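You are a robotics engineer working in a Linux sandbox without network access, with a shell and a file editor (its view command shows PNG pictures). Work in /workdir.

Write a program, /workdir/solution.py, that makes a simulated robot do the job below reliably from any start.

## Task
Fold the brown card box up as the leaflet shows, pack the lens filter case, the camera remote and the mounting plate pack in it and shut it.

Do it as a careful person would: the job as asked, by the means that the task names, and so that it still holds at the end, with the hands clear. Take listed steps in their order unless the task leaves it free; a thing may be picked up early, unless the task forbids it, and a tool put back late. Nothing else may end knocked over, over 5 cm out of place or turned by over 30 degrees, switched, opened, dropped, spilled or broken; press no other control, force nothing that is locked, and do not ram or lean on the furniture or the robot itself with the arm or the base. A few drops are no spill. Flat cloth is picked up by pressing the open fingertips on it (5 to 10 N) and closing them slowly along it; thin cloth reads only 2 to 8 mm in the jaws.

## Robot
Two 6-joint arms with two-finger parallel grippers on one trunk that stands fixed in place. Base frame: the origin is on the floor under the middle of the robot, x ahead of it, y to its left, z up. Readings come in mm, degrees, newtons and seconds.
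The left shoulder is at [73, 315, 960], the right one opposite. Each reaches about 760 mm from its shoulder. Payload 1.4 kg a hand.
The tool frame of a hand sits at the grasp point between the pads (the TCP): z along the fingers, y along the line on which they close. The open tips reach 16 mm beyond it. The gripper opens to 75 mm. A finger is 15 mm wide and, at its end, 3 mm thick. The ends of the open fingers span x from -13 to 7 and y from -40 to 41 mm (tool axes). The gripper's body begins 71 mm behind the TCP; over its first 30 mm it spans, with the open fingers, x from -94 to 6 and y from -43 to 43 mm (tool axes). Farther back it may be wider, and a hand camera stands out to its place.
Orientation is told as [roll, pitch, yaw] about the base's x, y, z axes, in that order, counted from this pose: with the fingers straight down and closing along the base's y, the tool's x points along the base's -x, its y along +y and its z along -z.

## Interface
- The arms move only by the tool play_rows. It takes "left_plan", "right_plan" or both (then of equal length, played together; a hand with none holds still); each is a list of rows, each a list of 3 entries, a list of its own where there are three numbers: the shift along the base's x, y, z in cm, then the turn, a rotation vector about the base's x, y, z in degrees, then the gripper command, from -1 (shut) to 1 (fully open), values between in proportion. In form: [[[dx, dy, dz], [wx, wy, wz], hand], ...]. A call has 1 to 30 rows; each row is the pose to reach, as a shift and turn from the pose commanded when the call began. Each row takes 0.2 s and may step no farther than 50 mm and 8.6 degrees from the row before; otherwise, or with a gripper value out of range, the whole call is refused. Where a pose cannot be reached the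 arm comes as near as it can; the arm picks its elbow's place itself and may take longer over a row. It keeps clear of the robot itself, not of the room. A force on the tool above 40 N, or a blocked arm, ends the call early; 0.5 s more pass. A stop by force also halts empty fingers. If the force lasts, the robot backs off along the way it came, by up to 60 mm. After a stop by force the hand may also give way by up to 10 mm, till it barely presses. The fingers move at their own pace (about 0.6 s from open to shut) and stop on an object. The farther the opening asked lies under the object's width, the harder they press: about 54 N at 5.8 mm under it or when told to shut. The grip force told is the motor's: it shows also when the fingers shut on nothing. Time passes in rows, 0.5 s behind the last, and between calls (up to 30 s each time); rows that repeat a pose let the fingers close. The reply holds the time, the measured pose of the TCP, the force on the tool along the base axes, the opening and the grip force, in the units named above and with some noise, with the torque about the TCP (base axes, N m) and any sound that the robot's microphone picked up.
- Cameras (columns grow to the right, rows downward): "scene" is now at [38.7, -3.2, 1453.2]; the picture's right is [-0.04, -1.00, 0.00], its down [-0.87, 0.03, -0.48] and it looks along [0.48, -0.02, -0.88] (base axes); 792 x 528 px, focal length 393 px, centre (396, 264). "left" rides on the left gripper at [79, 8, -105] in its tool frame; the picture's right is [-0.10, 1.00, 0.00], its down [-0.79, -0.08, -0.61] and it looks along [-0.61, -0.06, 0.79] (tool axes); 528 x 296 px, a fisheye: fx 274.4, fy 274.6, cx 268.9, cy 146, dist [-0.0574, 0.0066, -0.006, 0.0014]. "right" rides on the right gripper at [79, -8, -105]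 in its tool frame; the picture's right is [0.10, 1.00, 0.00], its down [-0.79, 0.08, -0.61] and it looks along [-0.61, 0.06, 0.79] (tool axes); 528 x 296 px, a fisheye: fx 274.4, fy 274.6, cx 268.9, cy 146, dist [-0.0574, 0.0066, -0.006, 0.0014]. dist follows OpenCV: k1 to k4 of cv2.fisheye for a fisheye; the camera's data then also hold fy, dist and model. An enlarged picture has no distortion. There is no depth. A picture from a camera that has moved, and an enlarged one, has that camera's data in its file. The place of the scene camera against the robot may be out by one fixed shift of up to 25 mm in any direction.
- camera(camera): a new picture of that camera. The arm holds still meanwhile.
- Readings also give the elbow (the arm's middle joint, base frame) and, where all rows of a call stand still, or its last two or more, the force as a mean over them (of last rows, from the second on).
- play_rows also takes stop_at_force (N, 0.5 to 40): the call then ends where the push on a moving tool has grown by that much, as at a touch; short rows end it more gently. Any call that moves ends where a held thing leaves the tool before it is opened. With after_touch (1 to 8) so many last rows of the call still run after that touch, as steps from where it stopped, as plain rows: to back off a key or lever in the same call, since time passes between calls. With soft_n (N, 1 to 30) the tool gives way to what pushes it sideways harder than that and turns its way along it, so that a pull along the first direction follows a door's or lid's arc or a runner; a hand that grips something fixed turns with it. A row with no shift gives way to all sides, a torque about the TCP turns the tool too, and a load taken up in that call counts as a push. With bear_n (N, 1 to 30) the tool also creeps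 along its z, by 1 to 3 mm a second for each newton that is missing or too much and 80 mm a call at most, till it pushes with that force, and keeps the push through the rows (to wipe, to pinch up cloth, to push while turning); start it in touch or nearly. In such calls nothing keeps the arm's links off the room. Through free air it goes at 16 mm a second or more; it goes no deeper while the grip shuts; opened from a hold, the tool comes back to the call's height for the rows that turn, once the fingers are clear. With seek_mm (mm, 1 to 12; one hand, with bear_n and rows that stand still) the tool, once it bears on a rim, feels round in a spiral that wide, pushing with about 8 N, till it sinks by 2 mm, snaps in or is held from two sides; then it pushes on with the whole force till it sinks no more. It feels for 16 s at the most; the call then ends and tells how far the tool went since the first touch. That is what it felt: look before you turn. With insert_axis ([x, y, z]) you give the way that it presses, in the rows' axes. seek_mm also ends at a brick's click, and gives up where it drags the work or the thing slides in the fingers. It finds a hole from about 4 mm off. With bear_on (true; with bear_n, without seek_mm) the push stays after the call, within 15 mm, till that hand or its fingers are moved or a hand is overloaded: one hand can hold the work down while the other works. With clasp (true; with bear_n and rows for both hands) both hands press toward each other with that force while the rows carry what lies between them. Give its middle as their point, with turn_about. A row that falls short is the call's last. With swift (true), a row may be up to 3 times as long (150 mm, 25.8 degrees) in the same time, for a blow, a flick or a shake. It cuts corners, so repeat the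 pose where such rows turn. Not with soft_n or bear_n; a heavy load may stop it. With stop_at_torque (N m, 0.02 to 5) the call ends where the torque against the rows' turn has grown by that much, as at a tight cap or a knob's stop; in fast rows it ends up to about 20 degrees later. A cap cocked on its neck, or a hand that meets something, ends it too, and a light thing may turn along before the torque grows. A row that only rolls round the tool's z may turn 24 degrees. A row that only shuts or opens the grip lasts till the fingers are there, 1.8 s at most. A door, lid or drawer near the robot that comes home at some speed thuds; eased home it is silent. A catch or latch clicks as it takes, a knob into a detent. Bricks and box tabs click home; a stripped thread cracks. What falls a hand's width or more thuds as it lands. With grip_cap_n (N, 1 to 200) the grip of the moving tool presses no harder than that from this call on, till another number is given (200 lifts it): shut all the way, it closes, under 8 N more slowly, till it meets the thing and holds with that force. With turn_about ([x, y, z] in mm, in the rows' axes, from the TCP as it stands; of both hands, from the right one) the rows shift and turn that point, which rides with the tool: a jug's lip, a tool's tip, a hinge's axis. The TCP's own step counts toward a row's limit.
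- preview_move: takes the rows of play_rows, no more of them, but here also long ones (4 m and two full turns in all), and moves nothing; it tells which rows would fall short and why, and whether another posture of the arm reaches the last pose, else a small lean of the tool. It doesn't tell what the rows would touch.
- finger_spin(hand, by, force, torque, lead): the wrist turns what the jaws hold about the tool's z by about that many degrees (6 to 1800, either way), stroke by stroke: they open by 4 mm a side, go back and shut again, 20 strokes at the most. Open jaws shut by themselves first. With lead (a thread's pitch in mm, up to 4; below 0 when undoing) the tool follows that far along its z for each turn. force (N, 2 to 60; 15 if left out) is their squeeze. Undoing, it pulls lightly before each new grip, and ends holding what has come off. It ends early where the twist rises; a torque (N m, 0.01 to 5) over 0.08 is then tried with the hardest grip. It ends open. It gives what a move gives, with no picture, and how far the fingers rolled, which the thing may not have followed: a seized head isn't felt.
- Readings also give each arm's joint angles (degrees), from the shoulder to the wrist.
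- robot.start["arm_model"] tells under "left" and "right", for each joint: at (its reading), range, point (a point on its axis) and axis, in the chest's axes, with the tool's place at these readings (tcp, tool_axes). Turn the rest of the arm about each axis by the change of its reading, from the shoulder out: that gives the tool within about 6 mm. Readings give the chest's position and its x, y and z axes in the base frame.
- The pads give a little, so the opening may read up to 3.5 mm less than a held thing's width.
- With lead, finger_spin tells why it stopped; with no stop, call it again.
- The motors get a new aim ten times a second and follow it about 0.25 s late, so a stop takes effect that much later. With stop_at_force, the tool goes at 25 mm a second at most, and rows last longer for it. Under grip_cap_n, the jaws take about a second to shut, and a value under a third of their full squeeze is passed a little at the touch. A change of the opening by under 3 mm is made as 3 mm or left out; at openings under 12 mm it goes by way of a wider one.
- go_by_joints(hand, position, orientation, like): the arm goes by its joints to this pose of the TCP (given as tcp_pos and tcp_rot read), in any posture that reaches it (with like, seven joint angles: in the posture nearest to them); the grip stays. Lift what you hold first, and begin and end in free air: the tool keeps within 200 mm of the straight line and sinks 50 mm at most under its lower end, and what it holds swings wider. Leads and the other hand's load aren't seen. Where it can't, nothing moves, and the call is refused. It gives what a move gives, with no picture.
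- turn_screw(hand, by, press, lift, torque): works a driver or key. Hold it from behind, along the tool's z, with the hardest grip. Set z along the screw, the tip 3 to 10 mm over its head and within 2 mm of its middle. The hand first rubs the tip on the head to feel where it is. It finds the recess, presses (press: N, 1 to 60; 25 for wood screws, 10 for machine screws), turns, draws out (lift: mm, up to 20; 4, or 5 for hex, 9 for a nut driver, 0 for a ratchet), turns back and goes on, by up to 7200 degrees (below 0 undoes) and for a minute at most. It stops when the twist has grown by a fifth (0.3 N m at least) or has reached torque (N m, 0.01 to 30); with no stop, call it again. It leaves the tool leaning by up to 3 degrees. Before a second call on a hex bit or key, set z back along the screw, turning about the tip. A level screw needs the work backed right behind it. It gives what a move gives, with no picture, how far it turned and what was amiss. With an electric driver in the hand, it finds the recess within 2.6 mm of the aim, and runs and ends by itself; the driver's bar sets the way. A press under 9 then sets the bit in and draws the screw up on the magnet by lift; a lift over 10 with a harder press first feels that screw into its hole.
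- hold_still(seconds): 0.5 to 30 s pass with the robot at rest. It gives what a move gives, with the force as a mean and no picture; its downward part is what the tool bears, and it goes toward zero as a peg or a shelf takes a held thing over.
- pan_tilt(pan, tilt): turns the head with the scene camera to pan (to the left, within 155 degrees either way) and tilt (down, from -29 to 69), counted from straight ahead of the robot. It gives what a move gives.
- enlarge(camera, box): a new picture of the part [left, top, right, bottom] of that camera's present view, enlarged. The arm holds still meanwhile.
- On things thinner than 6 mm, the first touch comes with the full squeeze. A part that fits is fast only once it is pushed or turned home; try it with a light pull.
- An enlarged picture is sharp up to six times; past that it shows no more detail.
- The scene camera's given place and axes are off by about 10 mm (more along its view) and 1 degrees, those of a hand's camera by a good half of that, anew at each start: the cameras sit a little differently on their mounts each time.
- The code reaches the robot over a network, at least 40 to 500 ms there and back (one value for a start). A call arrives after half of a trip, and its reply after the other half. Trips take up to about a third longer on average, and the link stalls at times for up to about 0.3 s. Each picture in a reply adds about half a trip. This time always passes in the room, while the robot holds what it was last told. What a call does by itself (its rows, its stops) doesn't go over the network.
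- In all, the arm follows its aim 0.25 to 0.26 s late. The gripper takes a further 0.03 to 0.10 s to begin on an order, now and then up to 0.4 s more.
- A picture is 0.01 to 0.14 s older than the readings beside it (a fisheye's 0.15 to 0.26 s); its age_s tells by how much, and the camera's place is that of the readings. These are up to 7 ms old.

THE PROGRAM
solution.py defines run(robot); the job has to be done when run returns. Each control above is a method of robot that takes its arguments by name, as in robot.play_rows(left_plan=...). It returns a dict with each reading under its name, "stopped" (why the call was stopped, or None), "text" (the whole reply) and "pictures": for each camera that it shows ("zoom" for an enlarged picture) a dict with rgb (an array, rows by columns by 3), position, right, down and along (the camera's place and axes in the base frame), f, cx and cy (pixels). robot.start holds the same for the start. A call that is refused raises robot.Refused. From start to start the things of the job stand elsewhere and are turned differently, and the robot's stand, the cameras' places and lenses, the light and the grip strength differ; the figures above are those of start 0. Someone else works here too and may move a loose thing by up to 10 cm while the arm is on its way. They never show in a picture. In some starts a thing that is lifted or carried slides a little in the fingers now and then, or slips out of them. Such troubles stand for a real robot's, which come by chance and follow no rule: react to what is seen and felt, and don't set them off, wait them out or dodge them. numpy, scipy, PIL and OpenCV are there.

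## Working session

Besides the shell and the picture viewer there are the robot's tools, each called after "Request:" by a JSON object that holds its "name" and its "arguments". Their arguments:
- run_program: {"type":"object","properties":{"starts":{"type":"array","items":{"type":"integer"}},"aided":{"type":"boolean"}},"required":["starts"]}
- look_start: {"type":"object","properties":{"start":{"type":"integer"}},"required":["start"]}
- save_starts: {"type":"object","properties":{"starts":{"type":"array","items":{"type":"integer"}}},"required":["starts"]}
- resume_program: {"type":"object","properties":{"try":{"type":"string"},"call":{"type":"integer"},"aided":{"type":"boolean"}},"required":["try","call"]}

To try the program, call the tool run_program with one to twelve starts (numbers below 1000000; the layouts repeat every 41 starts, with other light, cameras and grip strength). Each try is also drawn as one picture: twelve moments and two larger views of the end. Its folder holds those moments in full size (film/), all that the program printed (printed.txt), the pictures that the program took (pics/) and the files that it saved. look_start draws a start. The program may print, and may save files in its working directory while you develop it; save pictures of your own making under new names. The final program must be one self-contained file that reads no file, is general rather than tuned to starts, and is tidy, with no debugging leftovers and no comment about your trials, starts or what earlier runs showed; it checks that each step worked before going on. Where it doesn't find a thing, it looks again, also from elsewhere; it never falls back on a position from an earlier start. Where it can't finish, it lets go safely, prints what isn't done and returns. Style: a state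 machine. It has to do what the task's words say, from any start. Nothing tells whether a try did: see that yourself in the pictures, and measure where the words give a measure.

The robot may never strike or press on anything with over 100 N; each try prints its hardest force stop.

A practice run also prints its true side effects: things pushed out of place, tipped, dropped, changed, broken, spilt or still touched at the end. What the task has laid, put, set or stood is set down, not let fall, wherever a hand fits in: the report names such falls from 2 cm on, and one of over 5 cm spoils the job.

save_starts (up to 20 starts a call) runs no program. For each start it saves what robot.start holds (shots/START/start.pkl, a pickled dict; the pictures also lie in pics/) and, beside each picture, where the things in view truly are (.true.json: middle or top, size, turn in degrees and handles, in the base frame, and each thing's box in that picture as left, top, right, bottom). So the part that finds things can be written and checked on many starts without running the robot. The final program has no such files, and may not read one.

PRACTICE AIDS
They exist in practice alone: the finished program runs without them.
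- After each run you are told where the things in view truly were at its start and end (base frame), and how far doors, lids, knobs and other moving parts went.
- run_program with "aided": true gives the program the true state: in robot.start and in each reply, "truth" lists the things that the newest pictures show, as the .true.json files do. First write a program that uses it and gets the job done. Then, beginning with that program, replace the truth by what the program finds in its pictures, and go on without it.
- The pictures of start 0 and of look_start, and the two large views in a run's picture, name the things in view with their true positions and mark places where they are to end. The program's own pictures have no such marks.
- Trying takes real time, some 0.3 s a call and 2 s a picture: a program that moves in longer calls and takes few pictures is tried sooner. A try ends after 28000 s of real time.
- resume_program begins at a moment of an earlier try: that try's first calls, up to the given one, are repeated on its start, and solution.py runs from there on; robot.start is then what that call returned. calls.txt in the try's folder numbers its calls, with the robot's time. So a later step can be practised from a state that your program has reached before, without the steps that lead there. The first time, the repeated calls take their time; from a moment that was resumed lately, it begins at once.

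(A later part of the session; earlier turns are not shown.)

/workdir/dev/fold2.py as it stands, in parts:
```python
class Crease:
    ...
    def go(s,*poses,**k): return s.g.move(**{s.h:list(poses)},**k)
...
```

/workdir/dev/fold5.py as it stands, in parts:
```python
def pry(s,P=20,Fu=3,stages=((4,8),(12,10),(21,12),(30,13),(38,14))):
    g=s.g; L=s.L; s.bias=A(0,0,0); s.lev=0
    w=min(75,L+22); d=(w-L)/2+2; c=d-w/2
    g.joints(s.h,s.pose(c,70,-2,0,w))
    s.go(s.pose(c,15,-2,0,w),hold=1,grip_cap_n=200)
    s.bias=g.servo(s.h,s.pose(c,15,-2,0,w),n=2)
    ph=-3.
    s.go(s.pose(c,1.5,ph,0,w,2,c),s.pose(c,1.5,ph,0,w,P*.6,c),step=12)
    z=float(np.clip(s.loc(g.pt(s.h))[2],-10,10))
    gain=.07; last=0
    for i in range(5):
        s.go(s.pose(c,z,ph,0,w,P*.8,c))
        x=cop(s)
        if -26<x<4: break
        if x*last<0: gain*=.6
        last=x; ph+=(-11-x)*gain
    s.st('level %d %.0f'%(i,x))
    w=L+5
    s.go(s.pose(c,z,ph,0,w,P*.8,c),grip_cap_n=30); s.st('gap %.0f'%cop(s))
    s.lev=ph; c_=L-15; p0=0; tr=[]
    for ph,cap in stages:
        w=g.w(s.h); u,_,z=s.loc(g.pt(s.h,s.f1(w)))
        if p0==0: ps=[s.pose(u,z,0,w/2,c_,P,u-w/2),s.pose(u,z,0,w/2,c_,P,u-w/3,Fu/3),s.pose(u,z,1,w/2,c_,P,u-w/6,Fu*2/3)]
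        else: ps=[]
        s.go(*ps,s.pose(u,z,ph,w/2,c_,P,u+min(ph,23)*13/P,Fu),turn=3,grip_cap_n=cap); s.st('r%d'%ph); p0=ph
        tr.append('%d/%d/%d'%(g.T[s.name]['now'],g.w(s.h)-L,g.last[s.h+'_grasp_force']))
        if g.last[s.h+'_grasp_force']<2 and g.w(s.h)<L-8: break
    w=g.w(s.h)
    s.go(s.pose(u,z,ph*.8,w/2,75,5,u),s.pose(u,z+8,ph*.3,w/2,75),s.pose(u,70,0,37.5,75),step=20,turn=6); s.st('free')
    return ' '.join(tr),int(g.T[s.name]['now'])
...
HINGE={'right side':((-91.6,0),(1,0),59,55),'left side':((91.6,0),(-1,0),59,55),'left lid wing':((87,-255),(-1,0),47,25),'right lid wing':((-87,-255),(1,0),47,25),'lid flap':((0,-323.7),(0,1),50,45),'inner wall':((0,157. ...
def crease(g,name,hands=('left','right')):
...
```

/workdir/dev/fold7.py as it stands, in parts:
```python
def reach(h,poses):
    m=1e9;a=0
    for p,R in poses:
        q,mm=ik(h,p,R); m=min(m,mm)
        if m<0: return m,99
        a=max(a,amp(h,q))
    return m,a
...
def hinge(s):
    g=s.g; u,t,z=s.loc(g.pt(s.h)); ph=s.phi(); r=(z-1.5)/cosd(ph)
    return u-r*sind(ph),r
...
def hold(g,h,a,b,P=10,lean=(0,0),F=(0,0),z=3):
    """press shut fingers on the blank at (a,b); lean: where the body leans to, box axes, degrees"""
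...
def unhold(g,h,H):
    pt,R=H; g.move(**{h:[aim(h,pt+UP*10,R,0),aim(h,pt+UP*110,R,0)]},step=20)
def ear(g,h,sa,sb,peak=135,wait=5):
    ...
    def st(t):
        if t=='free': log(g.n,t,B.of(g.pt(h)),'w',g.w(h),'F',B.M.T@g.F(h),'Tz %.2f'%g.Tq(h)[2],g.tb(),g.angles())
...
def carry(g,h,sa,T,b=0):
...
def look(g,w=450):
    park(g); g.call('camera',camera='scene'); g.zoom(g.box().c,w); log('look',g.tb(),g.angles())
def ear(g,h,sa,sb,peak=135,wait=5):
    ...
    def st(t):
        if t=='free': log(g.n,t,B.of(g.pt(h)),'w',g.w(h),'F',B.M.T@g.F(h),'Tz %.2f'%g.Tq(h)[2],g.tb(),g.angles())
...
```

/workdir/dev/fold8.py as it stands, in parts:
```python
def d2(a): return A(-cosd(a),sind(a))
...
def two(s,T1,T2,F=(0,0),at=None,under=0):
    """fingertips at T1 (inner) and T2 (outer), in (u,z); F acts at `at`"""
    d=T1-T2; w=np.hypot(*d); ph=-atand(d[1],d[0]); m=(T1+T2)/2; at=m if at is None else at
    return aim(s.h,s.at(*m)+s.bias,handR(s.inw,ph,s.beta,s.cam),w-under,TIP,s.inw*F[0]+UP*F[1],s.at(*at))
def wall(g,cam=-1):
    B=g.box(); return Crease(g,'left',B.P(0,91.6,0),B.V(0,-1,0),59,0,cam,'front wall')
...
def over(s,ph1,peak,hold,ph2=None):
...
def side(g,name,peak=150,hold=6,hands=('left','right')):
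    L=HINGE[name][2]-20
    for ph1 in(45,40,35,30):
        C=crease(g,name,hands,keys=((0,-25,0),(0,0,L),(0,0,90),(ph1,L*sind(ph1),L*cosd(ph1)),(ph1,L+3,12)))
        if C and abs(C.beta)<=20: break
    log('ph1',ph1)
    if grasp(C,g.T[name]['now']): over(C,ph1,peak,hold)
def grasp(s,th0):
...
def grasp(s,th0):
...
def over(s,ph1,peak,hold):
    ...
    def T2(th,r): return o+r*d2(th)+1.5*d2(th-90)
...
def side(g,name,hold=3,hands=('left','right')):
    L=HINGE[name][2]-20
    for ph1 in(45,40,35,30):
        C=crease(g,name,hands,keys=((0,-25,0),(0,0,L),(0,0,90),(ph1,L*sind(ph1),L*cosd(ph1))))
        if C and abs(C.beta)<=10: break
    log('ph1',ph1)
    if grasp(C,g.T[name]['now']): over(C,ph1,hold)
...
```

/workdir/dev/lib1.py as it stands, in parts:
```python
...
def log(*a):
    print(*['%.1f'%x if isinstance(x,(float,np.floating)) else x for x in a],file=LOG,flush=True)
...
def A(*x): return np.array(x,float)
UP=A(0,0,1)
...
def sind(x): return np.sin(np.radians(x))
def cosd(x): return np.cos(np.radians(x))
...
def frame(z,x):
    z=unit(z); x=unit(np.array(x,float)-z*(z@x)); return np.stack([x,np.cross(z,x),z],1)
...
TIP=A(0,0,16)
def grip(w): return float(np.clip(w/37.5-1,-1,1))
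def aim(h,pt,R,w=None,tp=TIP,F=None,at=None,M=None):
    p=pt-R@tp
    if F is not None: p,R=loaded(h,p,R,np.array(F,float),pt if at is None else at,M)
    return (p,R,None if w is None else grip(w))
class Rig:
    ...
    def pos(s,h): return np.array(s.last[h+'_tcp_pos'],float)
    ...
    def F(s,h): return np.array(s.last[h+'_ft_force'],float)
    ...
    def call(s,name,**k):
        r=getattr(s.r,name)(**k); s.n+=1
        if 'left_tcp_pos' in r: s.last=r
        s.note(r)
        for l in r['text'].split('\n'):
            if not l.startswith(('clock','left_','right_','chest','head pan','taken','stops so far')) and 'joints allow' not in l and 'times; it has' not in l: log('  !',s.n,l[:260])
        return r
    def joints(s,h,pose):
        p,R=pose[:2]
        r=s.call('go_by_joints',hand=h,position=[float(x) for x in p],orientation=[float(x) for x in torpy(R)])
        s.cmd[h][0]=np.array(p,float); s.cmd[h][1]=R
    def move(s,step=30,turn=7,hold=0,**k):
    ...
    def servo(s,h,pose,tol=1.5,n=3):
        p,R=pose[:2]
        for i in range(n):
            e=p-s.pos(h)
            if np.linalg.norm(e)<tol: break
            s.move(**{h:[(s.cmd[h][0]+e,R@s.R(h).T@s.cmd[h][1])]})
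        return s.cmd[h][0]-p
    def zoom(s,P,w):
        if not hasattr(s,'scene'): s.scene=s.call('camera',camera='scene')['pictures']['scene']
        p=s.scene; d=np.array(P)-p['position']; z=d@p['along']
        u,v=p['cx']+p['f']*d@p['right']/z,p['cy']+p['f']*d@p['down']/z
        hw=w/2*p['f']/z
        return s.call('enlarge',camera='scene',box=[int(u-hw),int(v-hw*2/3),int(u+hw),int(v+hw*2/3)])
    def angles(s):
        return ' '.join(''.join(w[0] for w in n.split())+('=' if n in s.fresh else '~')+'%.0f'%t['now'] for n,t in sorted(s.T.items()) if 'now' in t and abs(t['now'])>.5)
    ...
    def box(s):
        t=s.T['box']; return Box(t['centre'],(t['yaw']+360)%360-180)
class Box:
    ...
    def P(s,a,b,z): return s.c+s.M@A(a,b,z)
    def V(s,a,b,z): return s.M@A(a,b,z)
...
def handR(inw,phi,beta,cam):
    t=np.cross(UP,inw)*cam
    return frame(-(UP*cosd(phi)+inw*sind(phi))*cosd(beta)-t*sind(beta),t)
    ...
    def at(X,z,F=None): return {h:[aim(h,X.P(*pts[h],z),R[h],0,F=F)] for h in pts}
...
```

```bash
cd /workdir && cat > dev/fold9.py <<'EOF'
def onwall(c1,S,s):
    c2=max(5,S-115); return A(0,1.5)+59*d2(c1)+6.8*d2(c1+c2)+s*d2(c1+S)+1.5*d2(c1+S-90)
def front1(g):
    B=g.box(); s=wall(g)
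    def p(T2,ph,w,F=(0,0)): return two(s,A(*T2)+w*d2(180+ph),A(*T2),F)
    s.go(p((-110,100),-30,72),p((-115,45),-68,72),p((-100,32),-68,72),hold=1,grip_cap_n=200)
    s.bias=g.servo('left',p((-100,32),-68,72),n=1); s.st('start')
    ps=[p((-50,32),-68,72,(2,0)),p((-20,32),-68,72,(3,0)),p((-1.5,32),-68,72,(5,0))]
    for S in(50,65,80,90,100,110,120,130,140,150,160):
        n=-4.5*d2(S)
        ps.append(two(s,onwall(90,S,52),A(-1.5,np.interp(S,(100,130,160),(34,24,12))),(np.interp(S,(90,160),(5,3)),min(-2,n[1])),None))
    s.go(*ps,step=22,turn=6,hold=1); s.st('S160')
    g.zoom(B.P(0,100,30),300)
    return s
def front2(s):
    g=s.g; B=g.box()
    s.go(two(s,A(8,12),A(-1.5,12),(2,-5),under=10),hold=3); s.st('shut'); g.zoom(B.P(0,100,30),300)
    g.call('hold_still',seconds=3); s.st('held')
    s.go(two(s,A(8,20),A(-1.5,20),under=-20),hold=1); s.st('open')
    s.go(two(s,A(18,100),A(-12,100)))
EOF
sed -i 's#dev/fold8.py#dev/fold8.py dev/fold9.py#' tools/mk
cat > dev/e17.py <<'EOF'
def run(robot):
    g=Rig(robot); g.call('camera',camera='scene'); g.T.setdefault('left side',{'now':80}); g.T.setdefault('right side',{'now':80})
    try:
        front2(front1(g)); g.move(right=[(g.pos('right')+UP*100,None)]); look(g)
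    except robot.Refused as e: log('REFUSED',e)
    print(g.angles())
EOF
tools/mk dev/e17.py
```

```text
(no output)
```

Request:
{"name": "resume_program", "arguments": {"try": "044_start14", "call": 225, "aided": true}}

```text
start 14: the program ran to its end; ended at 405 s after 16 calls; force stops 0; side effects: none; picture: runs/045_start14/film.png
truly, at the start (base frame, mm): brown card box middle [355.0, 134.0, 741.0], turned -170.0 degrees; lens filter case middle [676.0, 185.0, 748.0], turned 150.0 degrees; brown card box inside top [356.0, 132.0, 743.0], turned -170.0 degrees; camera remote middle [378.0, 469.0, 748.0], turned -31.0 degrees; mounting plate pack middle [622.0, -454.0, 748.0], turned -9.0 degrees; brown card box right back ear middle [257.0, -4.0, 741.0], turned to 0.0 degrees (shut 90.0, open 0.0); brown card box front wall middle [334.0, 253.0, 741.0], turned to -0.0 degrees (shut 90.0, open 0.0); brown card box right lid wing middle [290.0, -123.0, 741.0], turned to 0.0 degrees (shut 90.0, open 0.0); brown card box wall top middle [328.0, 285.0, 741.0], turned to -0.0 degrees (shut 90.0, open 0.0); brown card box back wall middle [377.0, 14.0, 741.0], turned to -0.0 degrees (shut 90.0, open 0.0); brown card box inner wall middle [322.0, 317.0, 741.0], turned to -0.0 degrees (shut 90.0, open 0.0); brown card box right front ear middle [215.0, 228.0, 741.0], turned to -0.0 degrees (shut 90.0, open 0.0); brown card box lid middle [397.0, -100.0, 741.0], turned to 0.0 degrees (shut 90.0, open 0.0); brown card box left front ear middle [453.0, 271.0, 741.0], turned to -0.0 degrees (shut 90.0, open 0.0); brown card box right side middle [236.0, 112.0, 741.0], turned to 0.0 degrees (shut 90.0, open 0.0); brown card box left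 side middle [474.0, 155.0, 741.0], turned to 0.0 degrees (shut 90.0, open 0.0)
truly, at the end (base frame, mm): brown card box middle [373.0, 159.0, 741.0], turned -168.0 degrees; lens filter case middle [676.0, 185.0, 748.0], turned 150.0 degrees; brown card box inside top [373.0, 158.0, 743.0], turned -168.0 degrees; camera remote middle [378.0, 469.0, 748.0], turned -31.0 degrees; mounting plate pack middle [622.0, -454.0, 748.0], turned -9.0 degrees; brown card box wall top middle [345.0, 288.0, 789.0], turned to 17.6 degrees (shut 90.0, open 0.0); brown card box inner wall middle [349.0, 268.0, 812.0], turned to 71.8 degrees (shut 90.0, open 0.0); brown card box front wall middle [349.0, 268.0, 764.0], turned to 49.0 degrees (shut 90.0, open 0.0); brown card box right front ear middle [288.0, 233.0, 775.0], turned to 86.8 degrees (shut 90.0, open 0.0); brown card box left front ear middle [418.0, 260.0, 774.0], turned to 87.8 degrees (shut 90.0, open 0.0); brown card box right side middle [278.0, 139.0, 771.0], turned to 80.5 degrees (shut 90.0, open 0.0); brown card box left side middle [466.0, 179.0, 771.0], turned to 82.8 degrees (shut 90.0, open 0.0); brown card box lid flap middle [446.0, -182.0, 742.0], turned to 0.8 degrees (shut 90.0, open 0.0)
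truly, parts that move: brown card box right back ear turns from 90 (shut) to 0 (open) degrees: 0 at the start, 0 to 86.7 on the way, 82.7 at the end; brown card box front wall turns from 90 (shut) to 0 (open) degrees: -0 at the start, -0 to 91.3 on the way, 49 at the end; brown card box right lid wing turns from 90 (shut) to 0 (open) degrees: 0 at the start, 0 to 0.3 on the way, 0.3 at the end; brown card box wall top turns from 90 (shut) to 0 (open) degrees: -0 at the start, -2 to 41.3 on the way, 17.6 at the end; brown card box back wall turns from 90 (shut) to 0 (open) degrees: -0 at the start, -1 to 0.2 on the way, 0 at the end; brown card box inner wall turns from 90 (shut) to 0 (open) degrees: -0 at the start, -0 to 125.7 on the way, 71.8 at the end; brown card box right front ear turns from 90 (shut) to 0 (open) degrees: -0 at the start, -0 to 97.5 on the way, 86.8 at the end; brown card box lid turns from 90 (shut) to 0 (open) degrees: 0 at the start, -0.2 to 0.8 on the way, -0 at the end
fw=49 iw=72 lbe~86 lfe=88 ls=83 lf=1 rbe~83 rfe=87 rs=80 wt=18
```

```bash
cd /workdir && tools/R
```

```text
runs/045_start14
3 start [-71.1  -0.1  98.7] [-97.6  -0.6  31.5] phi -68.5 w 72.2 gf 0.1 F [ 1.2 -0.2  0.9] T -0.04 [393.0, 182.0] y11 t0 fw=48 iw=38 lbe=86 lfe=88 ls=83 rbe=86 rfe=87 rs=81 wt=-1
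4 S160 [35.9  5.  52.9] [ 1.   5.  43.6] phi -15.0 w 36.1 gf 52.7 F [-9.9 -1.5 22.3] T -0.44 [393.0, 182.0] y11 t0 fw=91 iw=107 lbe=86 lfe=100 ls=83 rbe=86 rfe=98 rs=82 wt=-2
7 shut [16.6  5.2 46.2] [ 0.2  5.2 45.6] phi -2.1 w 16.4 gf 52.9 F [-5.2 -1.1 26.1] T -0.10 [393.0, 182.0] y11 t0 fw=90 iw=125 lbe=86 lfe=90 ls=86 rbe=86 rfe=90 rs=85 wt=17
9 held [10.6  5.2 45.6] [ 0.7  5.2 45.4] phi -1.3 w 9.9 gf 52.9 F [-4.2 -0.4 25. ] T 0.20 [393.0, 182.0] y11 t0 fw=90 iw=125 lbe=86 lfe=90 ls=87 rbe=86 rfe=90 rs=87 wt=41
10 open [24.8  5.8 28. ] [-5.   5.9 27. ] phi -1.9 w 29.8 gf 0.7 F [ 1.6 -0.1  2.4] T 0.01 [393.0, 182.0] y11 t0 fw=90 iw=119 lbe=86 lfe=90 ls=86 rbe=86 rfe=90 rs=86 wt=31
look [373.0, 159.0] y12 t0 fw=49 iw=72 lbe~86 lfe=88 ls=83 lf=1 rbe~83 rfe=87 rs=80 wt=18
241 404.7 s enlarge
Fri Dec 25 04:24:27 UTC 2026
```

```bash
cd /workdir && cat >> dev/fold9.py <<'EOF'
def front1(g):
    B=g.box(); s=wall(g)
    def p(T2,ph,w,F=(0,0)): return two(s,A(*T2)+w*d2(180+ph),A(*T2),F)
    s.go(p((-110,100),-30,72),p((-115,45),-68,72),p((-100,32),-68,72),hold=1,grip_cap_n=200)
    s.bias=g.servo('left',p((-100,32),-68,72),n=1); s.st('start')
    ps=[p((-50,32),-68,72,(2,0)),p((-20,32),-68,72,(3,0)),p((-1.5,32),-68,72,(5,0))]
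    for S in(50,65,80,90,100):
        n=-4.5*d2(S)
        ps.append(two(s,onwall(90,S,52),A(-1.5,34),(4,min(-2,n[1])),None))
    ps+=[two(s,A(48,46),A(-3,30),(1,-8),A(48,46)),two(s,A(46,36),A(-3,24),(0,-12),A(46,36)),two(s,A(44,24),A(-3,18),(0,-12),A(44,24))]
    s.go(*ps,step=22,turn=6,hold=2); s.st('press')
    s.go(two(s,A(44,8),A(-3,8),(0,-8),A(40,8)),hold=2); s.st('down')
    g.zoom(B.P(0,100,30),300)
    return s
def front2(s):
    g=s.g; B=g.box()
    s.go(*[two(s,A(u,9),A(-1.5,9),(0,-2)) for u in(36,30,24,18)],two(s,A(8,9),A(-1.5,9),(0,-3),under=10),hold=4); s.st('shut'); g.zoom(B.P(0,100,30),300)
    g.call('hold_still',seconds=3); s.st('held')
    s.go(two(s,A(8,20),A(-1.5,20),under=-20),hold=1); s.st('open')
    s.go(two(s,A(18,100),A(-12,100)))
EOF
tools/mk dev/e17.py
```

```text
(no output)
```

Request:
{"name": "resume_program", "arguments": {"try": "044_start14", "call": 225, "aided": true}}

```text
start 14: the program ran to its end; ended at 407 s after 17 calls; force stops 0; side effects: none; picture: runs/046_start14/film.png
truly, at the start (base frame, mm): brown card box middle [355.0, 134.0, 741.0], turned -170.0 degrees; lens filter case middle [676.0, 185.0, 748.0], turned 150.0 degrees; brown card box inside top [356.0, 132.0, 743.0], turned -170.0 degrees; camera remote middle [378.0, 469.0, 748.0], turned -31.0 degrees; mounting plate pack middle [622.0, -454.0, 748.0], turned -9.0 degrees; brown card box right back ear middle [257.0, -4.0, 741.0], turned to 0.0 degrees (shut 90.0, open 0.0); brown card box front wall middle [334.0, 253.0, 741.0], turned to -0.0 degrees (shut 90.0, open 0.0); brown card box right lid wing middle [290.0, -123.0, 741.0], turned to 0.0 degrees (shut 90.0, open 0.0); brown card box wall top middle [328.0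, 285.0, 741.0], turned to -0.0 degrees (shut 90.0, open 0.0); brown card box back wall middle [377.0, 14.0, 741.0], turned to -0.0 degrees (shut 90.0, open 0.0); brown card box inner wall middle [322.0, 317.0, 741.0], turned to -0.0 degrees (shut 90.0, open 0.0); brown card box right front ear middle [215.0, 228.0, 741.0], turned to -0.0 degrees (shut 90.0, open 0.0); brown card box lid middle [397.0, -100.0, 741.0], turned to 0.0 degrees (shut 90.0, open 0.0); brown card box left front ear middle [453.0, 271.0, 741.0], turned to -0.0 degrees (shut 90.0, open 0.0); brown card box right side middle [236.0, 112.0, 741.0], turned to 0.0 degrees (shut 90.0, open 0.0); brown card box left side middle [474.0, 155.0, 741.0], turned to 0.0 degrees (shut 90.0, open 0.0)
truly, at the end (base frame, mm): brown card box middle [388.0, 189.0, 741.0], turned -168.0 degrees; lens filter case middle [676.0, 185.0, 748.0], turned 150.0 degrees; brown card box inside top [388.0, 187.0, 743.0], turned -168.0 degrees; camera remote middle [378.0, 469.0, 748.0], turned -31.0 degrees; mounting plate pack middle [622.0, -454.0, 748.0], turned -9.0 degrees; brown card box wall top middle [361.0, 315.0, 791.0], turned to 27.4 degrees (shut 90.0, open 0.0); brown card box inner wall middle [366.0, 291.0, 809.0], turned to 71.0 degrees (shut 90.0, open 0.0); brown card box right front ear middle [304.0, 263.0, 775.0], turned to 87.1 degrees (shut 90.0, open 0.0); brown card box front wall middle [365.0, 297.0, 765.0], turned to 51.5 degrees (shut 90.0, open 0.0); brown card box left front ear middle [433.0, 290.0, 774.0], turned to 88.2 degrees (shut 90.0, open 0.0); brown card box right side middle [294.0, 169.0, 771.0], turned to 81.4 degrees (shut 90.0, open 0.0); brown card box left side middle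 [481.0, 209.0, 771.0], turned to 83.3 degrees (shut 90.0, open 0.0)
truly, parts that move: brown card box right back ear turns from 90 (shut) to 0 (open) degrees: 0 at the start, 0 to 86.2 on the way, 85.8 at the end; brown card box front wall turns from 90 (shut) to 0 (open) degrees: -0 at the start, -0 to 90.8 on the way, 51.5 at the end; brown card box right lid wing turns from 90 (shut) to 0 (open) degrees: 0 at the start, 0 to 0 on the way, 0 at the end; brown card box wall top turns from 90 (shut) to 0 (open) degrees: -0 at the start, -0.6 to 57.5 on the way, 27.4 at the end; brown card box back wall turns from 90 (shut) to 0 (open) degrees: -0 at the start, -2.3 to 1.3 on the way, -0 at the end; brown card box inner wall turns from 90 (shut) to 0 (open) degrees: -0 at the start, -0 to 121.9 on the way, 71 at the end; brown card box right front ear turns from 90 (shut) to 0 (open) degrees: -0 at the start, -0 to 92.9 on the way, 87.1 at the end; brown card box lid turns from 90 (shut) to 0 (open) degrees: 0 at the start, -1 to 0.2 on the way, 0 at the end
fw=52 iw=71 lbe~86 lfe=88 ls=83 rbe~86 rfe=87 rs=81 wt=27
```

```bash
cd /workdir && tools/R
```

```text
runs/046_start14
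3 start [-72.7  -0.7  98.1] [-99.4  -0.4  31. ] phi -68.3 w 72.2 gf 0.1 F [-0.   0.9  0.1] T 0.01 [393.0, 182.0] y11 t0 fw=48 iw=38 lbe=86 lfe=88 ls=83 rbe=86 rfe=87 rs=81 wt=-1
  ! 4 stopped in row 20 (left hand): the held thing left the tool; the commanded pose is now the measured one
4 press [47.2  3.7 55.2] [-1.6  3.5 35.8] phi -21.7 w 52.5 gf 1.9 F [-0.3 -1.7  1.7] T -0.04 [393.0, 182.0] y11 t0 fw=91 iw=92 lbe=86 lfe=94 ls=83 rbe=86 rfe=93 rs=81 wt=9
5 down [46.8  4.7 28.8] [-0.9  4.6 27.2] phi -2.0 w 47.7 gf 5.0 F [-3.8 -1.1 23.1] T -0.40 [393.0, 182.0] y11 t0 fw=90 iw=110 lbe=86 lfe=91 ls=83 rbe=86 rfe=91 rs=83 wt=18
8 shut [27.   5.5  5.1] [-10.    5.1   5.7] phi 1.0 w 37.0 gf 43.2 F [ 3.3 -1.3  1.6] T 0.71 [394.0, 188.0] y12 t2 bw=-2 fw=90 iw=118 lbe=86 lfe=90 ls=85 l=-1 rbe=86 rfe=90 rs=85 wt=27
10 held [5.4 4.  1.4] [-3.   3.9  1.6] phi 1.1 w 8.4 gf 52.1 F [-0.5 -0.8  2.8] T 0.12 [395.0, 183.0] y12 t0 bw=-1 fw=90 iw=122 lbe=86 lfe=90 ls=88 rbe=86 rfe=90 rs=88 wt=58
11 open [16.7 -2.7  8.6] [-13.1  -2.8   9. ] phi 0.9 w 29.8 gf 1.8 F [-0.1  0.7 -1.3] T 0.06 [387.0, 192.0] y12 t1 fw=89 iw=114 lbe=86 lfe=90 ls=88 rbe=86 rfe=90 rs=88 wt=44
look [388.0, 189.0] y12 t0 fw=52 iw=71 lbe~86 lfe=88 ls=83 rbe~86 rfe=87 rs=81 wt=27
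242 407.3 s enlarge
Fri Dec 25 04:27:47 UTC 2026
```

```bash
cd /workdir && for i in 9 10 11 12 13 14; do echo "## $i"; cat dev/e$i.py; done; grep -n "def run" -A22 runs/029_start14/solution.py | tail -24; cat runs/029_start14/log.txt | grep -v -E " (r[0-9]+|level|gap) " | cut -c1-200 | head -40
```

```text
## 9
def run(robot):
    g=Rig(robot); out=[]
    try:
        place(g,Box((400,170),8))
        for name in('right side','left side','inner wall'):
            for k in range(3):
                g.call('camera',camera='scene'); r=pry(crease(g,name)); print(name,r)
                if r[1]>=12: break
        g.joints('left',PARK['left']); g.call('camera',camera='scene')
    except robot.Refused as e: log('REFUSED',e)
    print(g.angles())
## 10
def run(robot):
    g=Rig(robot); g.call('camera',camera='right')
    s=crease(g,'left side'); L=59; P=16; s.lev=0
    def shot():
        w=g.w('right'); cx=262-w*.99
        g.call('enlarge',camera='right',box=[int(cx-15),92,int(cx+15),122])
    s.st('start'); shot(); u=4; z=1.5
    g.cmd['right']=list(s.pose(u,z,6,31.5,L-9,P,u+3))
    for i,ph in enumerate(range(8,39,2)):
        s.go(s.pose(u,z,ph,31.5,L-9,P,u+3+(ph-6)*.5),grip_cap_n=12); s.st('%d'%ph)
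        if i%2==0: shot()
        if g.w('right')<52: break
## 11
def lift2(s,hh,hu,N=11,lean=-10,P=17):
    g=s.g; L=s.L; s.bias=A(0,0,0); s.lev=0; w=75; e=-L-9
    hp=s.at(hu,3)+g.box().V(0,15,0); HR=handR(g.box().V(1,0,0),0,28,1)
    def hold(z,P=0,Fu=0): return aim(hh,hp+UP*z,HR,0,F=-UP*P-s.inw*Fu)
    g.joints(hh,hold(60)); g.joints(s.h,s.pose(e,70,lean,-w/2,w))
    g.move(**{hh:[hold(8)],s.h:[s.pose(e,9,lean,-w/2,w)]},hold=1)
    s.bias=g.servo(s.h,s.pose(e,9,lean,-w/2,w),n=1)
    def wk(th,N,f,P=0,dz=0):
        r=-s.inw*cosd(th)+UP*sind(th); n=s.inw*sind(th)+UP*cosd(th)
        return aim(s.h,s.c+r*L+UP*dz+s.bias,handR(s.inw,lean,s.beta,s.cam),w,s.f1(-w),-r*N+n*f-UP*P)
    g.move(**{hh:[hold(0,P)],s.h:[s.pose(e,0,lean,-w/2,w,2.5,e)]},step=15); s.st('down')
    g.move(**{hh:[hold(0,P,5)],s.h:[wk(0,N+2,0,3)]},step=15); s.st('push')
    out=[]
    for th in(6,14,22,32,45):
        ok=g.move(**{hh:[hold(0,P,5)],s.h:[wk(th,N,min(5,th*.22))]},step=8); s.st('th %d'%th); out.append(int(g.T[s.name]['now']))
        if not ok or out[-1]<th/3-2: break
    g.move(**{hh:[hold(0,P)],s.h:[s.pose(-L-10,60,lean,-w/2,w)]},step=15)
    g.move(**{hh:[hold(0,2),hold(70)],s.h:[s.pose(-L,100,lean,-w/2,w)]},step=15); s.st('free')
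    return out,int(g.T[s.name]['now'])
def run(robot):
    g=Rig(robot); out=[]
    try:
        place(g,Box((410,0),-15))
        for name,pt,inw,cam in(('right side',(-91.6,-15),(1,0),-1),('left side',(91.6,-15),(-1,0),1)):
            for k in range(2):
                g.call('camera',camera='scene'); log(name); B=g.box()
                out.append(lift2(Crease(g,'right',B.P(*pt,0),B.V(*inw,0),59,25 if cam<0 else 33,cam,name),'left',130))
                g.joints('left',PARK['left'])
                if out[-1][1]>=10: break
    except robot.Refused as e: log('REFUSED',e)
    print(out,g.angles())
## 12
def run(robot):
    g=Rig(robot); g.call('camera',camera='scene'); g.T.setdefault('left side',{'now':20})
    try:
        for name in('right side','left side'):
            C=crease(g,name); raise_(C,g.T[name]['now']); deep(crease(g,name),g.T[name]['now'])
        g.joints('left',PARK['left']); g.call('camera',camera='scene')
    except robot.Refused as e: log('REFUSED',e)
    print(g.angles())
## 13
def run(robot):
    g=Rig(robot); g.call('camera',camera='scene'); g.T.setdefault('left side',{'now':20})
    try:
        side(g,'right side',8); side(g,'left side',25)
        g.joints('left',PARK['left']); g.call('camera',camera='scene')
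    except robot.Refused as e: log('REFUSED',e)
    print(g.angles())
## 14
def run(robot):
    g=Rig(robot); g.call('camera',camera='scene'); g.T.setdefault('left side',{'now':80}); g.T.setdefault('right side',{'now':80})
    try:
        H=(g.pt('right'),g.R('right')); g.cmd['right'][:2]=aim('right',*H,F=-UP*9)[:2]
        for sa,sb in((1,-1),(-1,-1)): ear(g,'left',sa,sb)
        unhold(g,'right',H); look(g)
    except robot.Refused as e: log('REFUSED',e)
    print(g.angles())
289:def run(robot):
290-    g=Rig(robot); out=[]
291-    try:
292-        place(g,Box((400,170),8))
293-        for name in('right side','left side','inner wall'):
294-            for k in range(3):
295-                g.call('camera',camera='scene'); r=pry(crease(g,name)); print(name,r)
296-                if r[1]>=12: break
297-        g.joints('left',PARK['left']); g.call('camera',camera='scene')
298-    except robot.Refused as e: log('REFUSED',e)
299-    print(g.angles())
drag [385.0, 156.0] y9 t0
drag [393.0, 162.0] y9 t0
right side left 0.5 1 10 9.2 19.3
34 free [-3.3  0.3 67.3] [-77.9   0.3  61.9] phi -4.1 w 74.8 gf 0.1 F [-0.6  0.4 -0.2] T -0.00 [391.0, 163.0] y9 t0 rs=10
right side left 1 1 0 9.1 16.1
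50 free [ 0.8  0.5 67.9] [-74.1   0.4  63. ] phi -3.8 w 75.0 gf 0.1 F [ 1.7 -1.4 -0.6] T 0.02 [392.0, 163.0] y9 t0 rs=19
left side left -1 1 -10 8.9 18.0
  ! 66 stopped in row 2 (left hand): the arm was blocked (hand on something outside); the commanded pose is now the measured one
67 free [22.3 -2.8 59.7] [-52.6  -1.9  56.9] phi -2.2 w 75.0 gf 0.1 F [ 2.1 -1.9 -0.3] T 0.03 [381.0, 157.0] y11 t0 ls=10 rs=19
left side left -1 -1 0 10.4 34.3
84 free [12.4 -0.9 67.7] [-62.6  -1.   67.3] phi -0.3 w 75.0 gf 0.1 F [-0.1  0.3  0.9] T 0.04 [375.0, 155.0] y12 t0 ls=20 rs=19
inner wall left 0 -1 0 8.6 34.4
99 free [ 7.3 -2.4 65.5] [-67.7  -2.6  65.9] phi 0.3 w 75.0 gf 0.0 F [ 1.   2.7 -0.2] T 0.03 [376.0, 152.0] y12 t0 iw=10 ls=20 rs=19 wt=1
inner wall left 0 -1 0 8.6 33.9
114 free [ 5.6 -3.6 65.3] [-69.4  -3.7  65.5] phi 0.1 w 75.0 gf 0.0 F [-0.1 -0.6 -0.3] T 0.01 [377.0, 147.0] y12 t0 iw=18 ls=20 rs=19 wt=1
```

```bash
cd /workdir && sed -n 84,88p runs/029_start14/calls.txt && cat >> dev/fold9.py <<'EOF'
HINGE['wall top']=((0,150.6),(0,-1),65,20)
_pry=pry
def tray(g):
    for name in('right side','left side'):
        g.call('camera',camera='scene'); side(g,name,4)
    g.call('camera',camera='scene'); carry(g,'left',-1,Box((385,190),10)); g.call('camera',camera='scene')
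    H=hold(g,'right',-30,-290,10)
    for sa,sb in((-1,1),(1,1),(1,-1),(-1,-1)): ear(g,'left',sa,sb,151)
    unhold(g,'right',H); look(g)
def lift(g,r,top=85,ph1=25):
    s=wall(g); B=g.box()
    def p(c1,ph,f,w=0):
        c3=A(0,1.5)+59*d2(c1); T=c3+r*d2(90+ph); F=f*d2(c1+90)
        return aim(s.h,s.at(*T),handR(s.inw,ph,0,s.cam),w,TIP,s.inw*F[0]+UP*F[1],s.at(*c3))
    for c in((10,20,30,40),(55,70,top)):
        s.go(*[p(c1,ph1*c1/top,4.5) for c1 in c],step=15); s.st('lift')
    g.call('hold_still',seconds=3)
    s.go(p(70,15,2),p(52,0,0)); s.st('back')
    s.go((None,None,grip(30)),(p(52,0,0)[0]+UP*45,None,grip(30))); s.st('free'); g.zoom(B.P(0,100,30),300)
EOF
sed -i 's/d=(w-L)\/2+2; c=d-w\/2/d=(w-L)\/2+(2 if L<60 else 0); c=d-w\/2/' dev/fold5.py
cat > dev/e18.py <<'EOF'
def run(robot):
    g=Rig(robot); g.call('camera',camera='scene'); g.T.setdefault('left side',{'now':20}); g.T.setdefault('right side',{'now':19})
    try:
        for k in range(3):
            g.call('camera',camera='scene'); r=pry(crease(g,'wall top',('left',))); print(r)
            if r[1]+g.T['inner wall']['now']>=13: break
        tray(g)
        C=crease(g,'wall top',('left',),keys=((0,-25,0),(0,0,38),(10,7,38)))
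        if grasp(C,g.T['wall top']['now']+g.T['inner wall']['now']):
            H=hold(g,'right',0,-15,18,(-5,-25),F=(0,3))
            lift(g,hinge(C)[1])
    except robot.Refused as e: log('REFUSED',e)
    print(g.angles())
EOF
tools/mk dev/e18.py
```

```text
84 101.6 s play_rows
85 101.7 s camera
86 103.2 s go_by_joints
87 104.4 s play_rows
88 105.3 s play_rows
```

Request:
{"name": "resume_program", "arguments": {"try": "029_start14", "call": 84, "aided": true}}

```text
start 14: the program ran to its end; ended at 301 s after 112 calls; force stops 0; side effects: gear box is still touched; picture: runs/047_start14/film.png
truly, at the start (base frame, mm): brown card box middle [355.0, 134.0, 741.0], turned -170.0 degrees; lens filter case middle [676.0, 185.0, 748.0], turned 150.0 degrees; brown card box inside top [356.0, 132.0, 743.0], turned -170.0 degrees; camera remote middle [378.0, 469.0, 748.0], turned -31.0 degrees; mounting plate pack middle [622.0, -454.0, 748.0], turned -9.0 degrees; brown card box right back ear middle [257.0, -4.0, 741.0], turned to 0.0 degrees (shut 90.0, open 0.0); brown card box front wall middle [334.0, 253.0, 741.0], turned to -0.0 degrees (shut 90.0, open 0.0); brown card box right lid wing middle [290.0, -123.0, 741.0], turned to 0.0 degrees (shut 90.0, open 0.0); brown card box wall top middle [328.0, 285.0, 741.0], turned to -0.0 degrees (shut 90.0, open 0.0); brown card box back wall middle [377.0, 14.0, 741.0], turned to -0.0 degrees (shut 90.0, open 0.0); brown card box inner wall middle [322.0, 317.0, 741.0], turned to -0.0 degrees (shut 90.0, open 0.0); brown card box right front ear middle [215.0, 228.0, 741.0], turned to -0.0 degrees (shut 90.0, open 0.0); brown card box lid middle [397.0, -100.0, 741.0], turned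 to 0.0 degrees (shut 90.0, open 0.0); brown card box left front ear middle [453.0, 271.0, 741.0], turned to -0.0 degrees (shut 90.0, open 0.0); brown card box right side middle [236.0, 112.0, 741.0], turned to 0.0 degrees (shut 90.0, open 0.0); brown card box left side middle [474.0, 155.0, 741.0], turned to 0.0 degrees (shut 90.0, open 0.0)
truly, at the end (base frame, mm): brown card box middle [385.0, 181.0, 741.0], turned -168.0 degrees; lens filter case middle [676.0, 185.0, 748.0], turned 150.0 degrees; brown card box inside top [385.0, 179.0, 743.0], turned -168.0 degrees; camera remote middle [378.0, 469.0, 748.0], turned -31.0 degrees; mounting plate pack middle [622.0, -454.0, 748.0], turned -9.0 degrees; brown card box inner wall middle [357.0, 317.0, 817.0], turned to 41.0 degrees (shut 90.0, open 0.0); brown card box back wall middle [410.0, 62.0, 741.0], turned to 0.1 degrees (shut 90.0, open 0.0); brown card box left back ear middle [472.0, 107.0, 777.0], turned to 85.9 degrees (shut 90.0, open 0.0); brown card box right back ear middle [333.0, 78.0, 778.0], turned to 86.0 degrees (shut 90.0, open 0.0); brown card box wall top middle [357.0, 313.0, 786.0], turned to 1.0 degrees (shut 90.0, open 0.0); brown card box left side middle [481.0, 201.0, 770.0], turned to 76.3 degrees (shut 90.0, open 0.0); brown card box right side middle [287.0, 160.0, 770.0], turned to 73.8 degrees (shut 90.0, open 0.0); brown card box front wall middle [362.0, 291.0, 763.0], turned to 45.2 degrees (shut 90.0, open 0.0); brown card box right front ear middle [297.0, 254.0, 778.0], turned to 87.4 degrees (shut 90.0, open 0.0); brown card box left front ear middle [435.0, 282.0, 777.0], turned to 88.1 degrees (shut 90.0, open 0.0); brown card box lid middle [434.0, -52.0, 742.0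], turned to -0.1 degrees (shut 90.0, open 0.0)
truly, parts that move: brown card box right back ear turns from 90 (shut) to 0 (open) degrees: 0 at the start, 0 to 148.2 on the way, 86 at the end; brown card box front wall turns from 90 (shut) to 0 (open) degrees: -0 at the start, -0.2 to 84.8 on the way, 45.2 at the end; brown card box right lid wing turns from 90 (shut) to 0 (open) degrees: 0 at the start, 0 to 0.3 on the way, 0.3 at the end; brown card box wall top turns from 90 (shut) to 0 (open) degrees: -0 at the start, -0 to 14.9 on the way, 1 at the end; brown card box back wall turns from 90 (shut) to 0 (open) degrees: -0 at the start, -5.1 to 0.1 on the way, 0.1 at the end; brown card box inner wall turns from 90 (shut) to 0 (open) degrees: -0 at the start, -0.1 to 76.1 on the way, 41 at the end; brown card box right front ear turns from 90 (shut) to 0 (open) degrees: -0 at the start, -0 to 149.4 on the way, 87.4 at the end; brown card box lid turns from 90 (shut) to 0 (open) degrees: 0 at the start, -0.1 to 2.8 on the way, -0.1 at the end
('2/4/17 7/3/8 12/1/8 14/-3/6 12/-7/8', 1)
('2/3/9 5/0/9 9/-1/7 11/-8/5 5/-12/13', 0)
fw=45 iw=41 lbe=86 lfe=88 ls=76 lf~1 rbe=86 rfe=87 rs=74 wt=1
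```

```bash
cd /workdir && tools/R
```

```text
runs/047_start14
wall top left 0 -1 0 8.2 39.7 sag 14.0
9 level 2 -18 [ 5.9 -0.7 -1.1] [-68.9  -0.8  -0.9] phi 0.1 w 74.8 gf 0.0 F [ 0.8  1.2 14.3] T 0.26 [375.0, 155.0] y12 t0 ls=20 rs=19
10 gap 2 [ 3.8 -0.7 -1.1] [-67.   -0.7  -1.1] phi -0.0 w 70.8 gf 5.1 F [-0.8  0.6 15. ] T -0.03 [375.0, 155.0] y12 t0 ls=20 rs=19
11 r4 [ 4.1 -0.8 -1.1] [-65.7  -0.8   3.2] phi 3.5 w 69.9 gf 17.0 F [-5.1 -0.9 21.8] T -0.78 [375.0, 155.0] y12 t0 iw=2 ls=20 rs=19 wt=2
12 r12 [ 4.6 -0.3 -0.3] [-62.2  -0.4  13.3] phi 11.5 w 68.2 gf 8.6 F [-4.  -1.1 22. ] T -0.79 [375.0, 155.0] y12 t0 iw=7 ls=20 rs=19 wt=7
13 r21 [ 5.1 -0.   0.5] [-57.   -0.2  24. ] phi 20.7 w 66.4 gf 8.5 F [-2.7 -1.1 21.5] T -0.70 [375.0, 155.0] y12 t0 iw=13 ls=20 rs=19 wt=13
14 r30 [ 1.9 -0.1  1.3] [-51.1  -0.3  32.1] phi 30.2 w 61.3 gf 6.0 F [-5.2 -1.7 20.8] T -0.50 [376.0, 155.0] y12 t0 iw=20 ls=20 rs=19 wt=15
15 r38 [ 0.3 -0.3  1.5] [-45.3  -0.5  37.4] phi 38.2 w 58.0 gf 8.6 F [-6.  -0.8 21. ] T -0.36 [376.0, 154.0] y12 t0 iw=30 ls=20 rs=19 wt=12
16 free [ 3.  -4.4 65.4] [-71.8  -4.5  66. ] phi 0.4 w 74.8 gf 0.1 F [-0.2  0.1 -2.1] T -0.01 [377.0, 147.0] y12 t0 iw=10 ls=20 rs=19 wt=2
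wall top left 0 -1 0 8.2 38.2 sag 14.1
25 level 2 1 [ 5.2  0.5 -0.8] [-69.1   0.5  -0.6] phi 0.1 w 74.3 gf 0.1 F [-0.6 -0.9 14.8] T -0.01 [377.0, 147.0] y12 t0 iw=10 ls=20 rs=19 wt=2
26 gap 0 [ 4.   0.7 -0.6] [-67.2   0.7  -0.6] phi 0.0 w 71.2 gf 3.3 F [-0.6  1.2 14.3] T -0.00 [377.0, 148.0] y12 t0 iw=10 ls=20 rs=19 wt=2
27 r4 [ 3.7  0.9 -1.2] [-65.1   0.7   3.3] phi 3.7 w 68.9 gf 9.2 F [-4.2 -1.3 18.9] T -0.64 [377.0, 148.0] y12 t0 iw=14 ls=20 rs=19 wt=2
28 r12 [ 2.9  1.2 -0.1] [-61.3   0.9  13.6] phi 12.1 w 65.7 gf 9.4 F [-3.7 -0.7 20.4] T -0.60 [377.0, 148.0] y12 t0 iw=21 ls=20 rs=19 wt=6
29 r21 [3.  1.5 0.7] [-56.5   1.   23.1] phi 20.6 w 63.6 gf 7.5 F [-4.6 -0.  19.3] T -0.54 [377.0, 148.0] y12 t0 iw=27 ls=20 rs=19 wt=10
30 r30 [-1.7  1.7  1.8] [-50.6   1.1  30.4] phi 30.4 w 56.7 gf 5.0 F [-5.6 -1.  19.8] T -0.48 [377.0, 147.0] y12 t0 iw=33 ls=20 rs=19 wt=12
31 r38 [-4.5  1.6  2.1] [-45.6   1.   34.8] phi 38.5 w 52.5 gf 13.2 F [-5.2 -0.3 19.9] T -0.38 [377.0, 147.0] y12 t0 iw=47 ls=20 rs=19 wt=6
32 free [-0.  -2.5 66.6] [-74.5  -2.4  67.4] phi 0.6 w 74.5 gf 0.0 F [-0.4 -0.2 -0.7] T 0.04 [377.0, 142.0] y12 t0 iw=18 ls=20 rs=19
right side left 0 1 20 9.2 17.2 sag 0
right side left 0.5 1 10 9.0 17.7 sag 0
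ph1 40
37 down [4.6 1.3 5.4] [-69.7   1.2   5.5] phi 0.1 w 74.3 gf 0.0 F [-2.2  1.1 12.5] T -0.42 [377.0, 142.0] y12 t0 iw=18 ls=20 rs=19
38 shut [ 2.   0.9 47.2] [-0.5  0.9 47.1] phi -0.8 w 2.5 gf 16.7 F [-2.3  3.   7.7] T -0.17 [380.0, 141.0] y13 t0 iw=18 ls=20 rs=89
39 top [30.1  4.  32.4] [28.2  3.9 34. ] phi 39.1 w 2.5 gf 16.7 F [-1.9  1.   2. ] T -0.02 [382.0, 140.0] y13 t0 iw=18 ls=20 rs=129
41 free [-9.7  1.2 84.8] [-37.9   1.3  76.5] phi -16.5 w 29.4 gf 0.1 F [-0.1  0.7 -0.7] T 0.01 [382.0, 140.0] y13 t0 iw=18 ls=20 rs=67
left side left -1 -1 0 9.7 29.5 sag 0
ph1 45
46 down [ 8.8 -0.9  1.9] [-66.2  -1.2   1.3] phi -0.4 w 75.0 gf 0.1 F [-1.5  1.3  6. ] T 0.17 [382.0, 140.0] y13 t0 iw=18 ls=20 rs=67
47 shut [ 0.9  1.1 39.1] [-1.8  1.1 39.1] phi -0.4 w 2.7 gf 15.2 F [-2.5  1.   4.7] T -0.22 [380.0, 139.0] y13 t0 iw=18 ls=86 rs=67
48 top [27.   1.5 31.8] [25.3  1.5 33.6] phi 45.5 w 2.5 gf 14.9 F [1.4 0.2 6.8] T -0.02 [385.0, 140.0] y13 t0 iw=18 ls=134 rs=67
50 free [-4.6  1.  81.5] [-33.3   0.9  74.6] phi -13.5 w 29.6 gf 0.0 F [ 2.8 -0.6 -0.8] T 0.04 [385.0, 139.0] y13 t0 fw=1 iw=18 ls=76 rs=67
carry (15.0, (1, 0))
carried [386.0, 187.0] y10 t0 iw=18 ls=76 rs=68
hold right 180 [ -30.7 -287.7    1.9] [-2.3 -0.4  8.5]
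right front ear (15.0, (-1, 0, 85))
68 free [-76.1  92.8  95.7] w 28.1 F [-0.5  1.1 -1.4] Tz -0.02 [384.0, 187.0] y10 t0 bw=-1 fw=1 iw=18 ls~76 l=1 lf=1 rfe=87 rs=74
left front ear (15.0, (1, 0, 85))
76 free [65.6 90.8 90.4] w 28.1 F [-3.1  1.5 -1.1] Tz -0.01 [385.0, 187.0] y10 t0 bw=-1 fw=1 iw=18 lfe=88 ls=77 l=1 lf=1 rfe=87 rs~74
left back ear (np.float64(12.728044300172309), (1, 0, 92))
84 free [ 61.  -88.4  89.2] w 28.1 F [-0.  -0.8 -1.2] Tz 0.02 [390.0, 190.0] y9 t0 bw=-1 iw~18 lbe=87 lfe=88 ls=77 lf=1 rfe=87 rs=73
right back ear (15.0, (-1, 0, 85))
92 free [-70.9 -89.5  94. ] w 28.1 F [ 2.1 -0.4 -0.7] Tz 0.00 [380.0, 190.0] y11 t0 bw=-1 fw~1 iw~18 lbe=86 lfe=88 ls=76 l=1 lf=1 rbe=87 rfe=87 rs=74
look [380.0, 190.0] y11 t0 bw~-1 fw=1 iw=18 lbe~86 lfe=88 ls=76 l~1 lf~1 rbe~87 rfe=87 rs=74
wall top left 0 -1 0 7.8 49.2 sag 0
102 down [-0.  -1.1  0.8] [-74.5  -1.1   0.8] phi 0.0 w 74.5 gf 0.1 F [-0.4  0.8  5.6] T 0.19 [380.0, 190.0] y11 t0 bw=-1 iw=18 lbe=86 lfe=88 ls=76 l=1 lf~1 rbe=87 rfe=87 rs=74
103 shut [ 0.1 -1.2 39.3] [-2.4 -1.2 39.3] phi -0.2 w 2.5 gf 22.5 F [-1.3 -0.2  2.5] T -0.15 [385.0, 181.0] y12 t0 iw=76 lbe=86 lfe=88 ls=76 lf~1 rbe=86 rfe=87 rs=74 wt=11
hold right 315 [ -8.1 -12.2  10.3] [ 0.1 -1.5 21.2]
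107 lift [-40.2  -1.3  80.2] [-42.7  -1.2  80.8] phi 12.5 w 2.5 gf 22.4 F [-4.1 -0.9 -0.7] T 0.09 [385.0, 181.0] y12 t0 fw=39 iw=56 lbe=86 lfe=88 ls=76 lf~1 rbe=86 rfe=87 rs=74 wt=7
108 lift [13.4 -1.3 99.9] [ 11.1  -1.3 100.9] phi 24.1 w 2.5 gf 23.2 F [-3.7  0.4  3.4] T 0.18 [385.0, 181.0] y12 t0 fw=84 iw=30 lbe=86 lfe=88 ls=76 lf~1 rbe=86 rfe=88 rs=74 wt=1
110 back [-42.  -1.  88.] [-44.5  -1.   88.1] phi 2.2 w 2.5 gf 22.1 F [-0.7 -1.7  0.4] T 0.16 [385.0, 181.0] y12 t0 fw=49 iw=41 lbe=86 lfe=88 ls=76 lf~1 rbe=86 rfe=87 rs=74 wt=1
111 free [-23.5  -0.7 128.3] [-53.9  -0.6 128.7] phi 0.7 w 30.4 gf 0.0 F [ 0.4 -0.5 -0.9] T -0.02 [385.0, 181.0] y12 t0 fw=45 iw=41 lbe=86 lfe=88 ls=76 lf~1 rbe=86 rfe=87 rs=74 wt=1
196 300.4 s enlarge
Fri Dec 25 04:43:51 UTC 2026
```

```bash
cd /workdir && cat >> dev/fold9.py <<'EOF'
def side(g,name,hold=3,hands=('left','right')):
    L=HINGE[name][2]-20
    for ph1 in(48,44,40,35,30):
        C=crease(g,name,hands,keys=((0,-25,0),(0,0,L),(0,0,90),(ph1,L*sind(ph1),L*cosd(ph1))))
        if C and abs(C.beta)<=20: break
    log('ph1',ph1)
    if grasp(C,g.T[name]['now']): over(C,ph1,hold)
def tray(g):
    for name in('right side','left side'):
        g.call('camera',camera='scene'); side(g,name,6)
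    g.call('camera',camera='scene'); carry(g,'left',-1,Box((385,190),10)); g.call('camera',camera='scene')
    H=hold(g,'right',-30,-290,10)
    for sa,sb in((-1,1),(1,1),(1,-1),(-1,-1)): ear(g,'left',sa,sb,151)
    unhold(g,'right',H); look(g)
def wedge(g,h='right',sa=-1,b=0):
    B=g.box(); th=g.T[('left' if sa>0 else 'right')+' side']['now']; s=wall(g)
    def pose(up,v,w=None,z=0):
        e=B.V(sa*cosd(th),0,sind(th)); d=B.V(0,1,0)
        return aim(h,B.P(sa*91.6,b,1.5+z)+e*up,frame(-e*cosd(v[1])+d*sind(v[1]),d*v[0]),w)
    best=max((min(15,reach(h,[pose(u,v)[:2] for u in(35,100)])[0])-abs(v[1]-15)*.3,v) for v in[(c,x) for c in(1,-1) for x in(0,15,30)]); v=best[1]; log('wedge',best)
    g.joints(h,pose(100,v)); g.move(**{h:[pose(75,v,36),pose(35,v,36)]},hold=1)
    g.move(**{h:[pose(35,v,0)]*4+[pose(35,v,0,40)]},hold=1,grip_cap_n=200)
    def p(u,z,ph=-68,w=72): return two(s,A(u,z)+w*d2(180+ph),A(u,z))
    g.joints('left',p(-150,70)); s.go(p(-150,20),hold=1); s.bias=g.servo('left',p(-150,20),n=1)
    g.zoom(B.P(0,100,30),400); s.st('lifted '+str(g.T['inner wall']['centre']))
    s.go(p(-145,6),p(-90,8),p(-88,20),hold=1); s.st('under'); g.zoom(B.P(0,100,30),400)
    g.move(**{h:[pose(35,v,0,2),pose(35,v,30),pose(110,v,30)]},step=15); g.zoom(B.P(0,100,30),400); s.st('rest')
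    H=hold(g,'right',0,-15,18,(-5,-25),F=(0,3)); s2=wall(g); s2.bias=s.bias; s=s2
    def q(c1,r,f,ph=-68): T=A(0,1.5)+r*d2(c1)+1.5*d2(c1-90); return two(s,T+72*d2(180+ph),T,f*d2(c1+90),T)
    for cc in((20,30,40),(55,70,85)):
        s.go(*[q(c,88,3) for c in cc],step=15); s.st('raise')
    g.zoom(B.P(0,100,30),400); g.call('hold_still',seconds=3)
    s.go(q(60,88,1),q(40,88,0),q(30,100,0)); s.st('back'); g.zoom(B.P(0,100,30),400)
EOF
cat > dev/e18.py <<'EOF'
def run(robot):
    g=Rig(robot); g.call('camera',camera='scene'); g.T.setdefault('left side',{'now':20}); g.T.setdefault('right side',{'now':19})
    try:
        tray(g); wedge(g)
    except robot.Refused as e: log('REFUSED',e)
    print(g.angles())
EOF
tools/mk dev/e18.py
```

```text
(no output)
```

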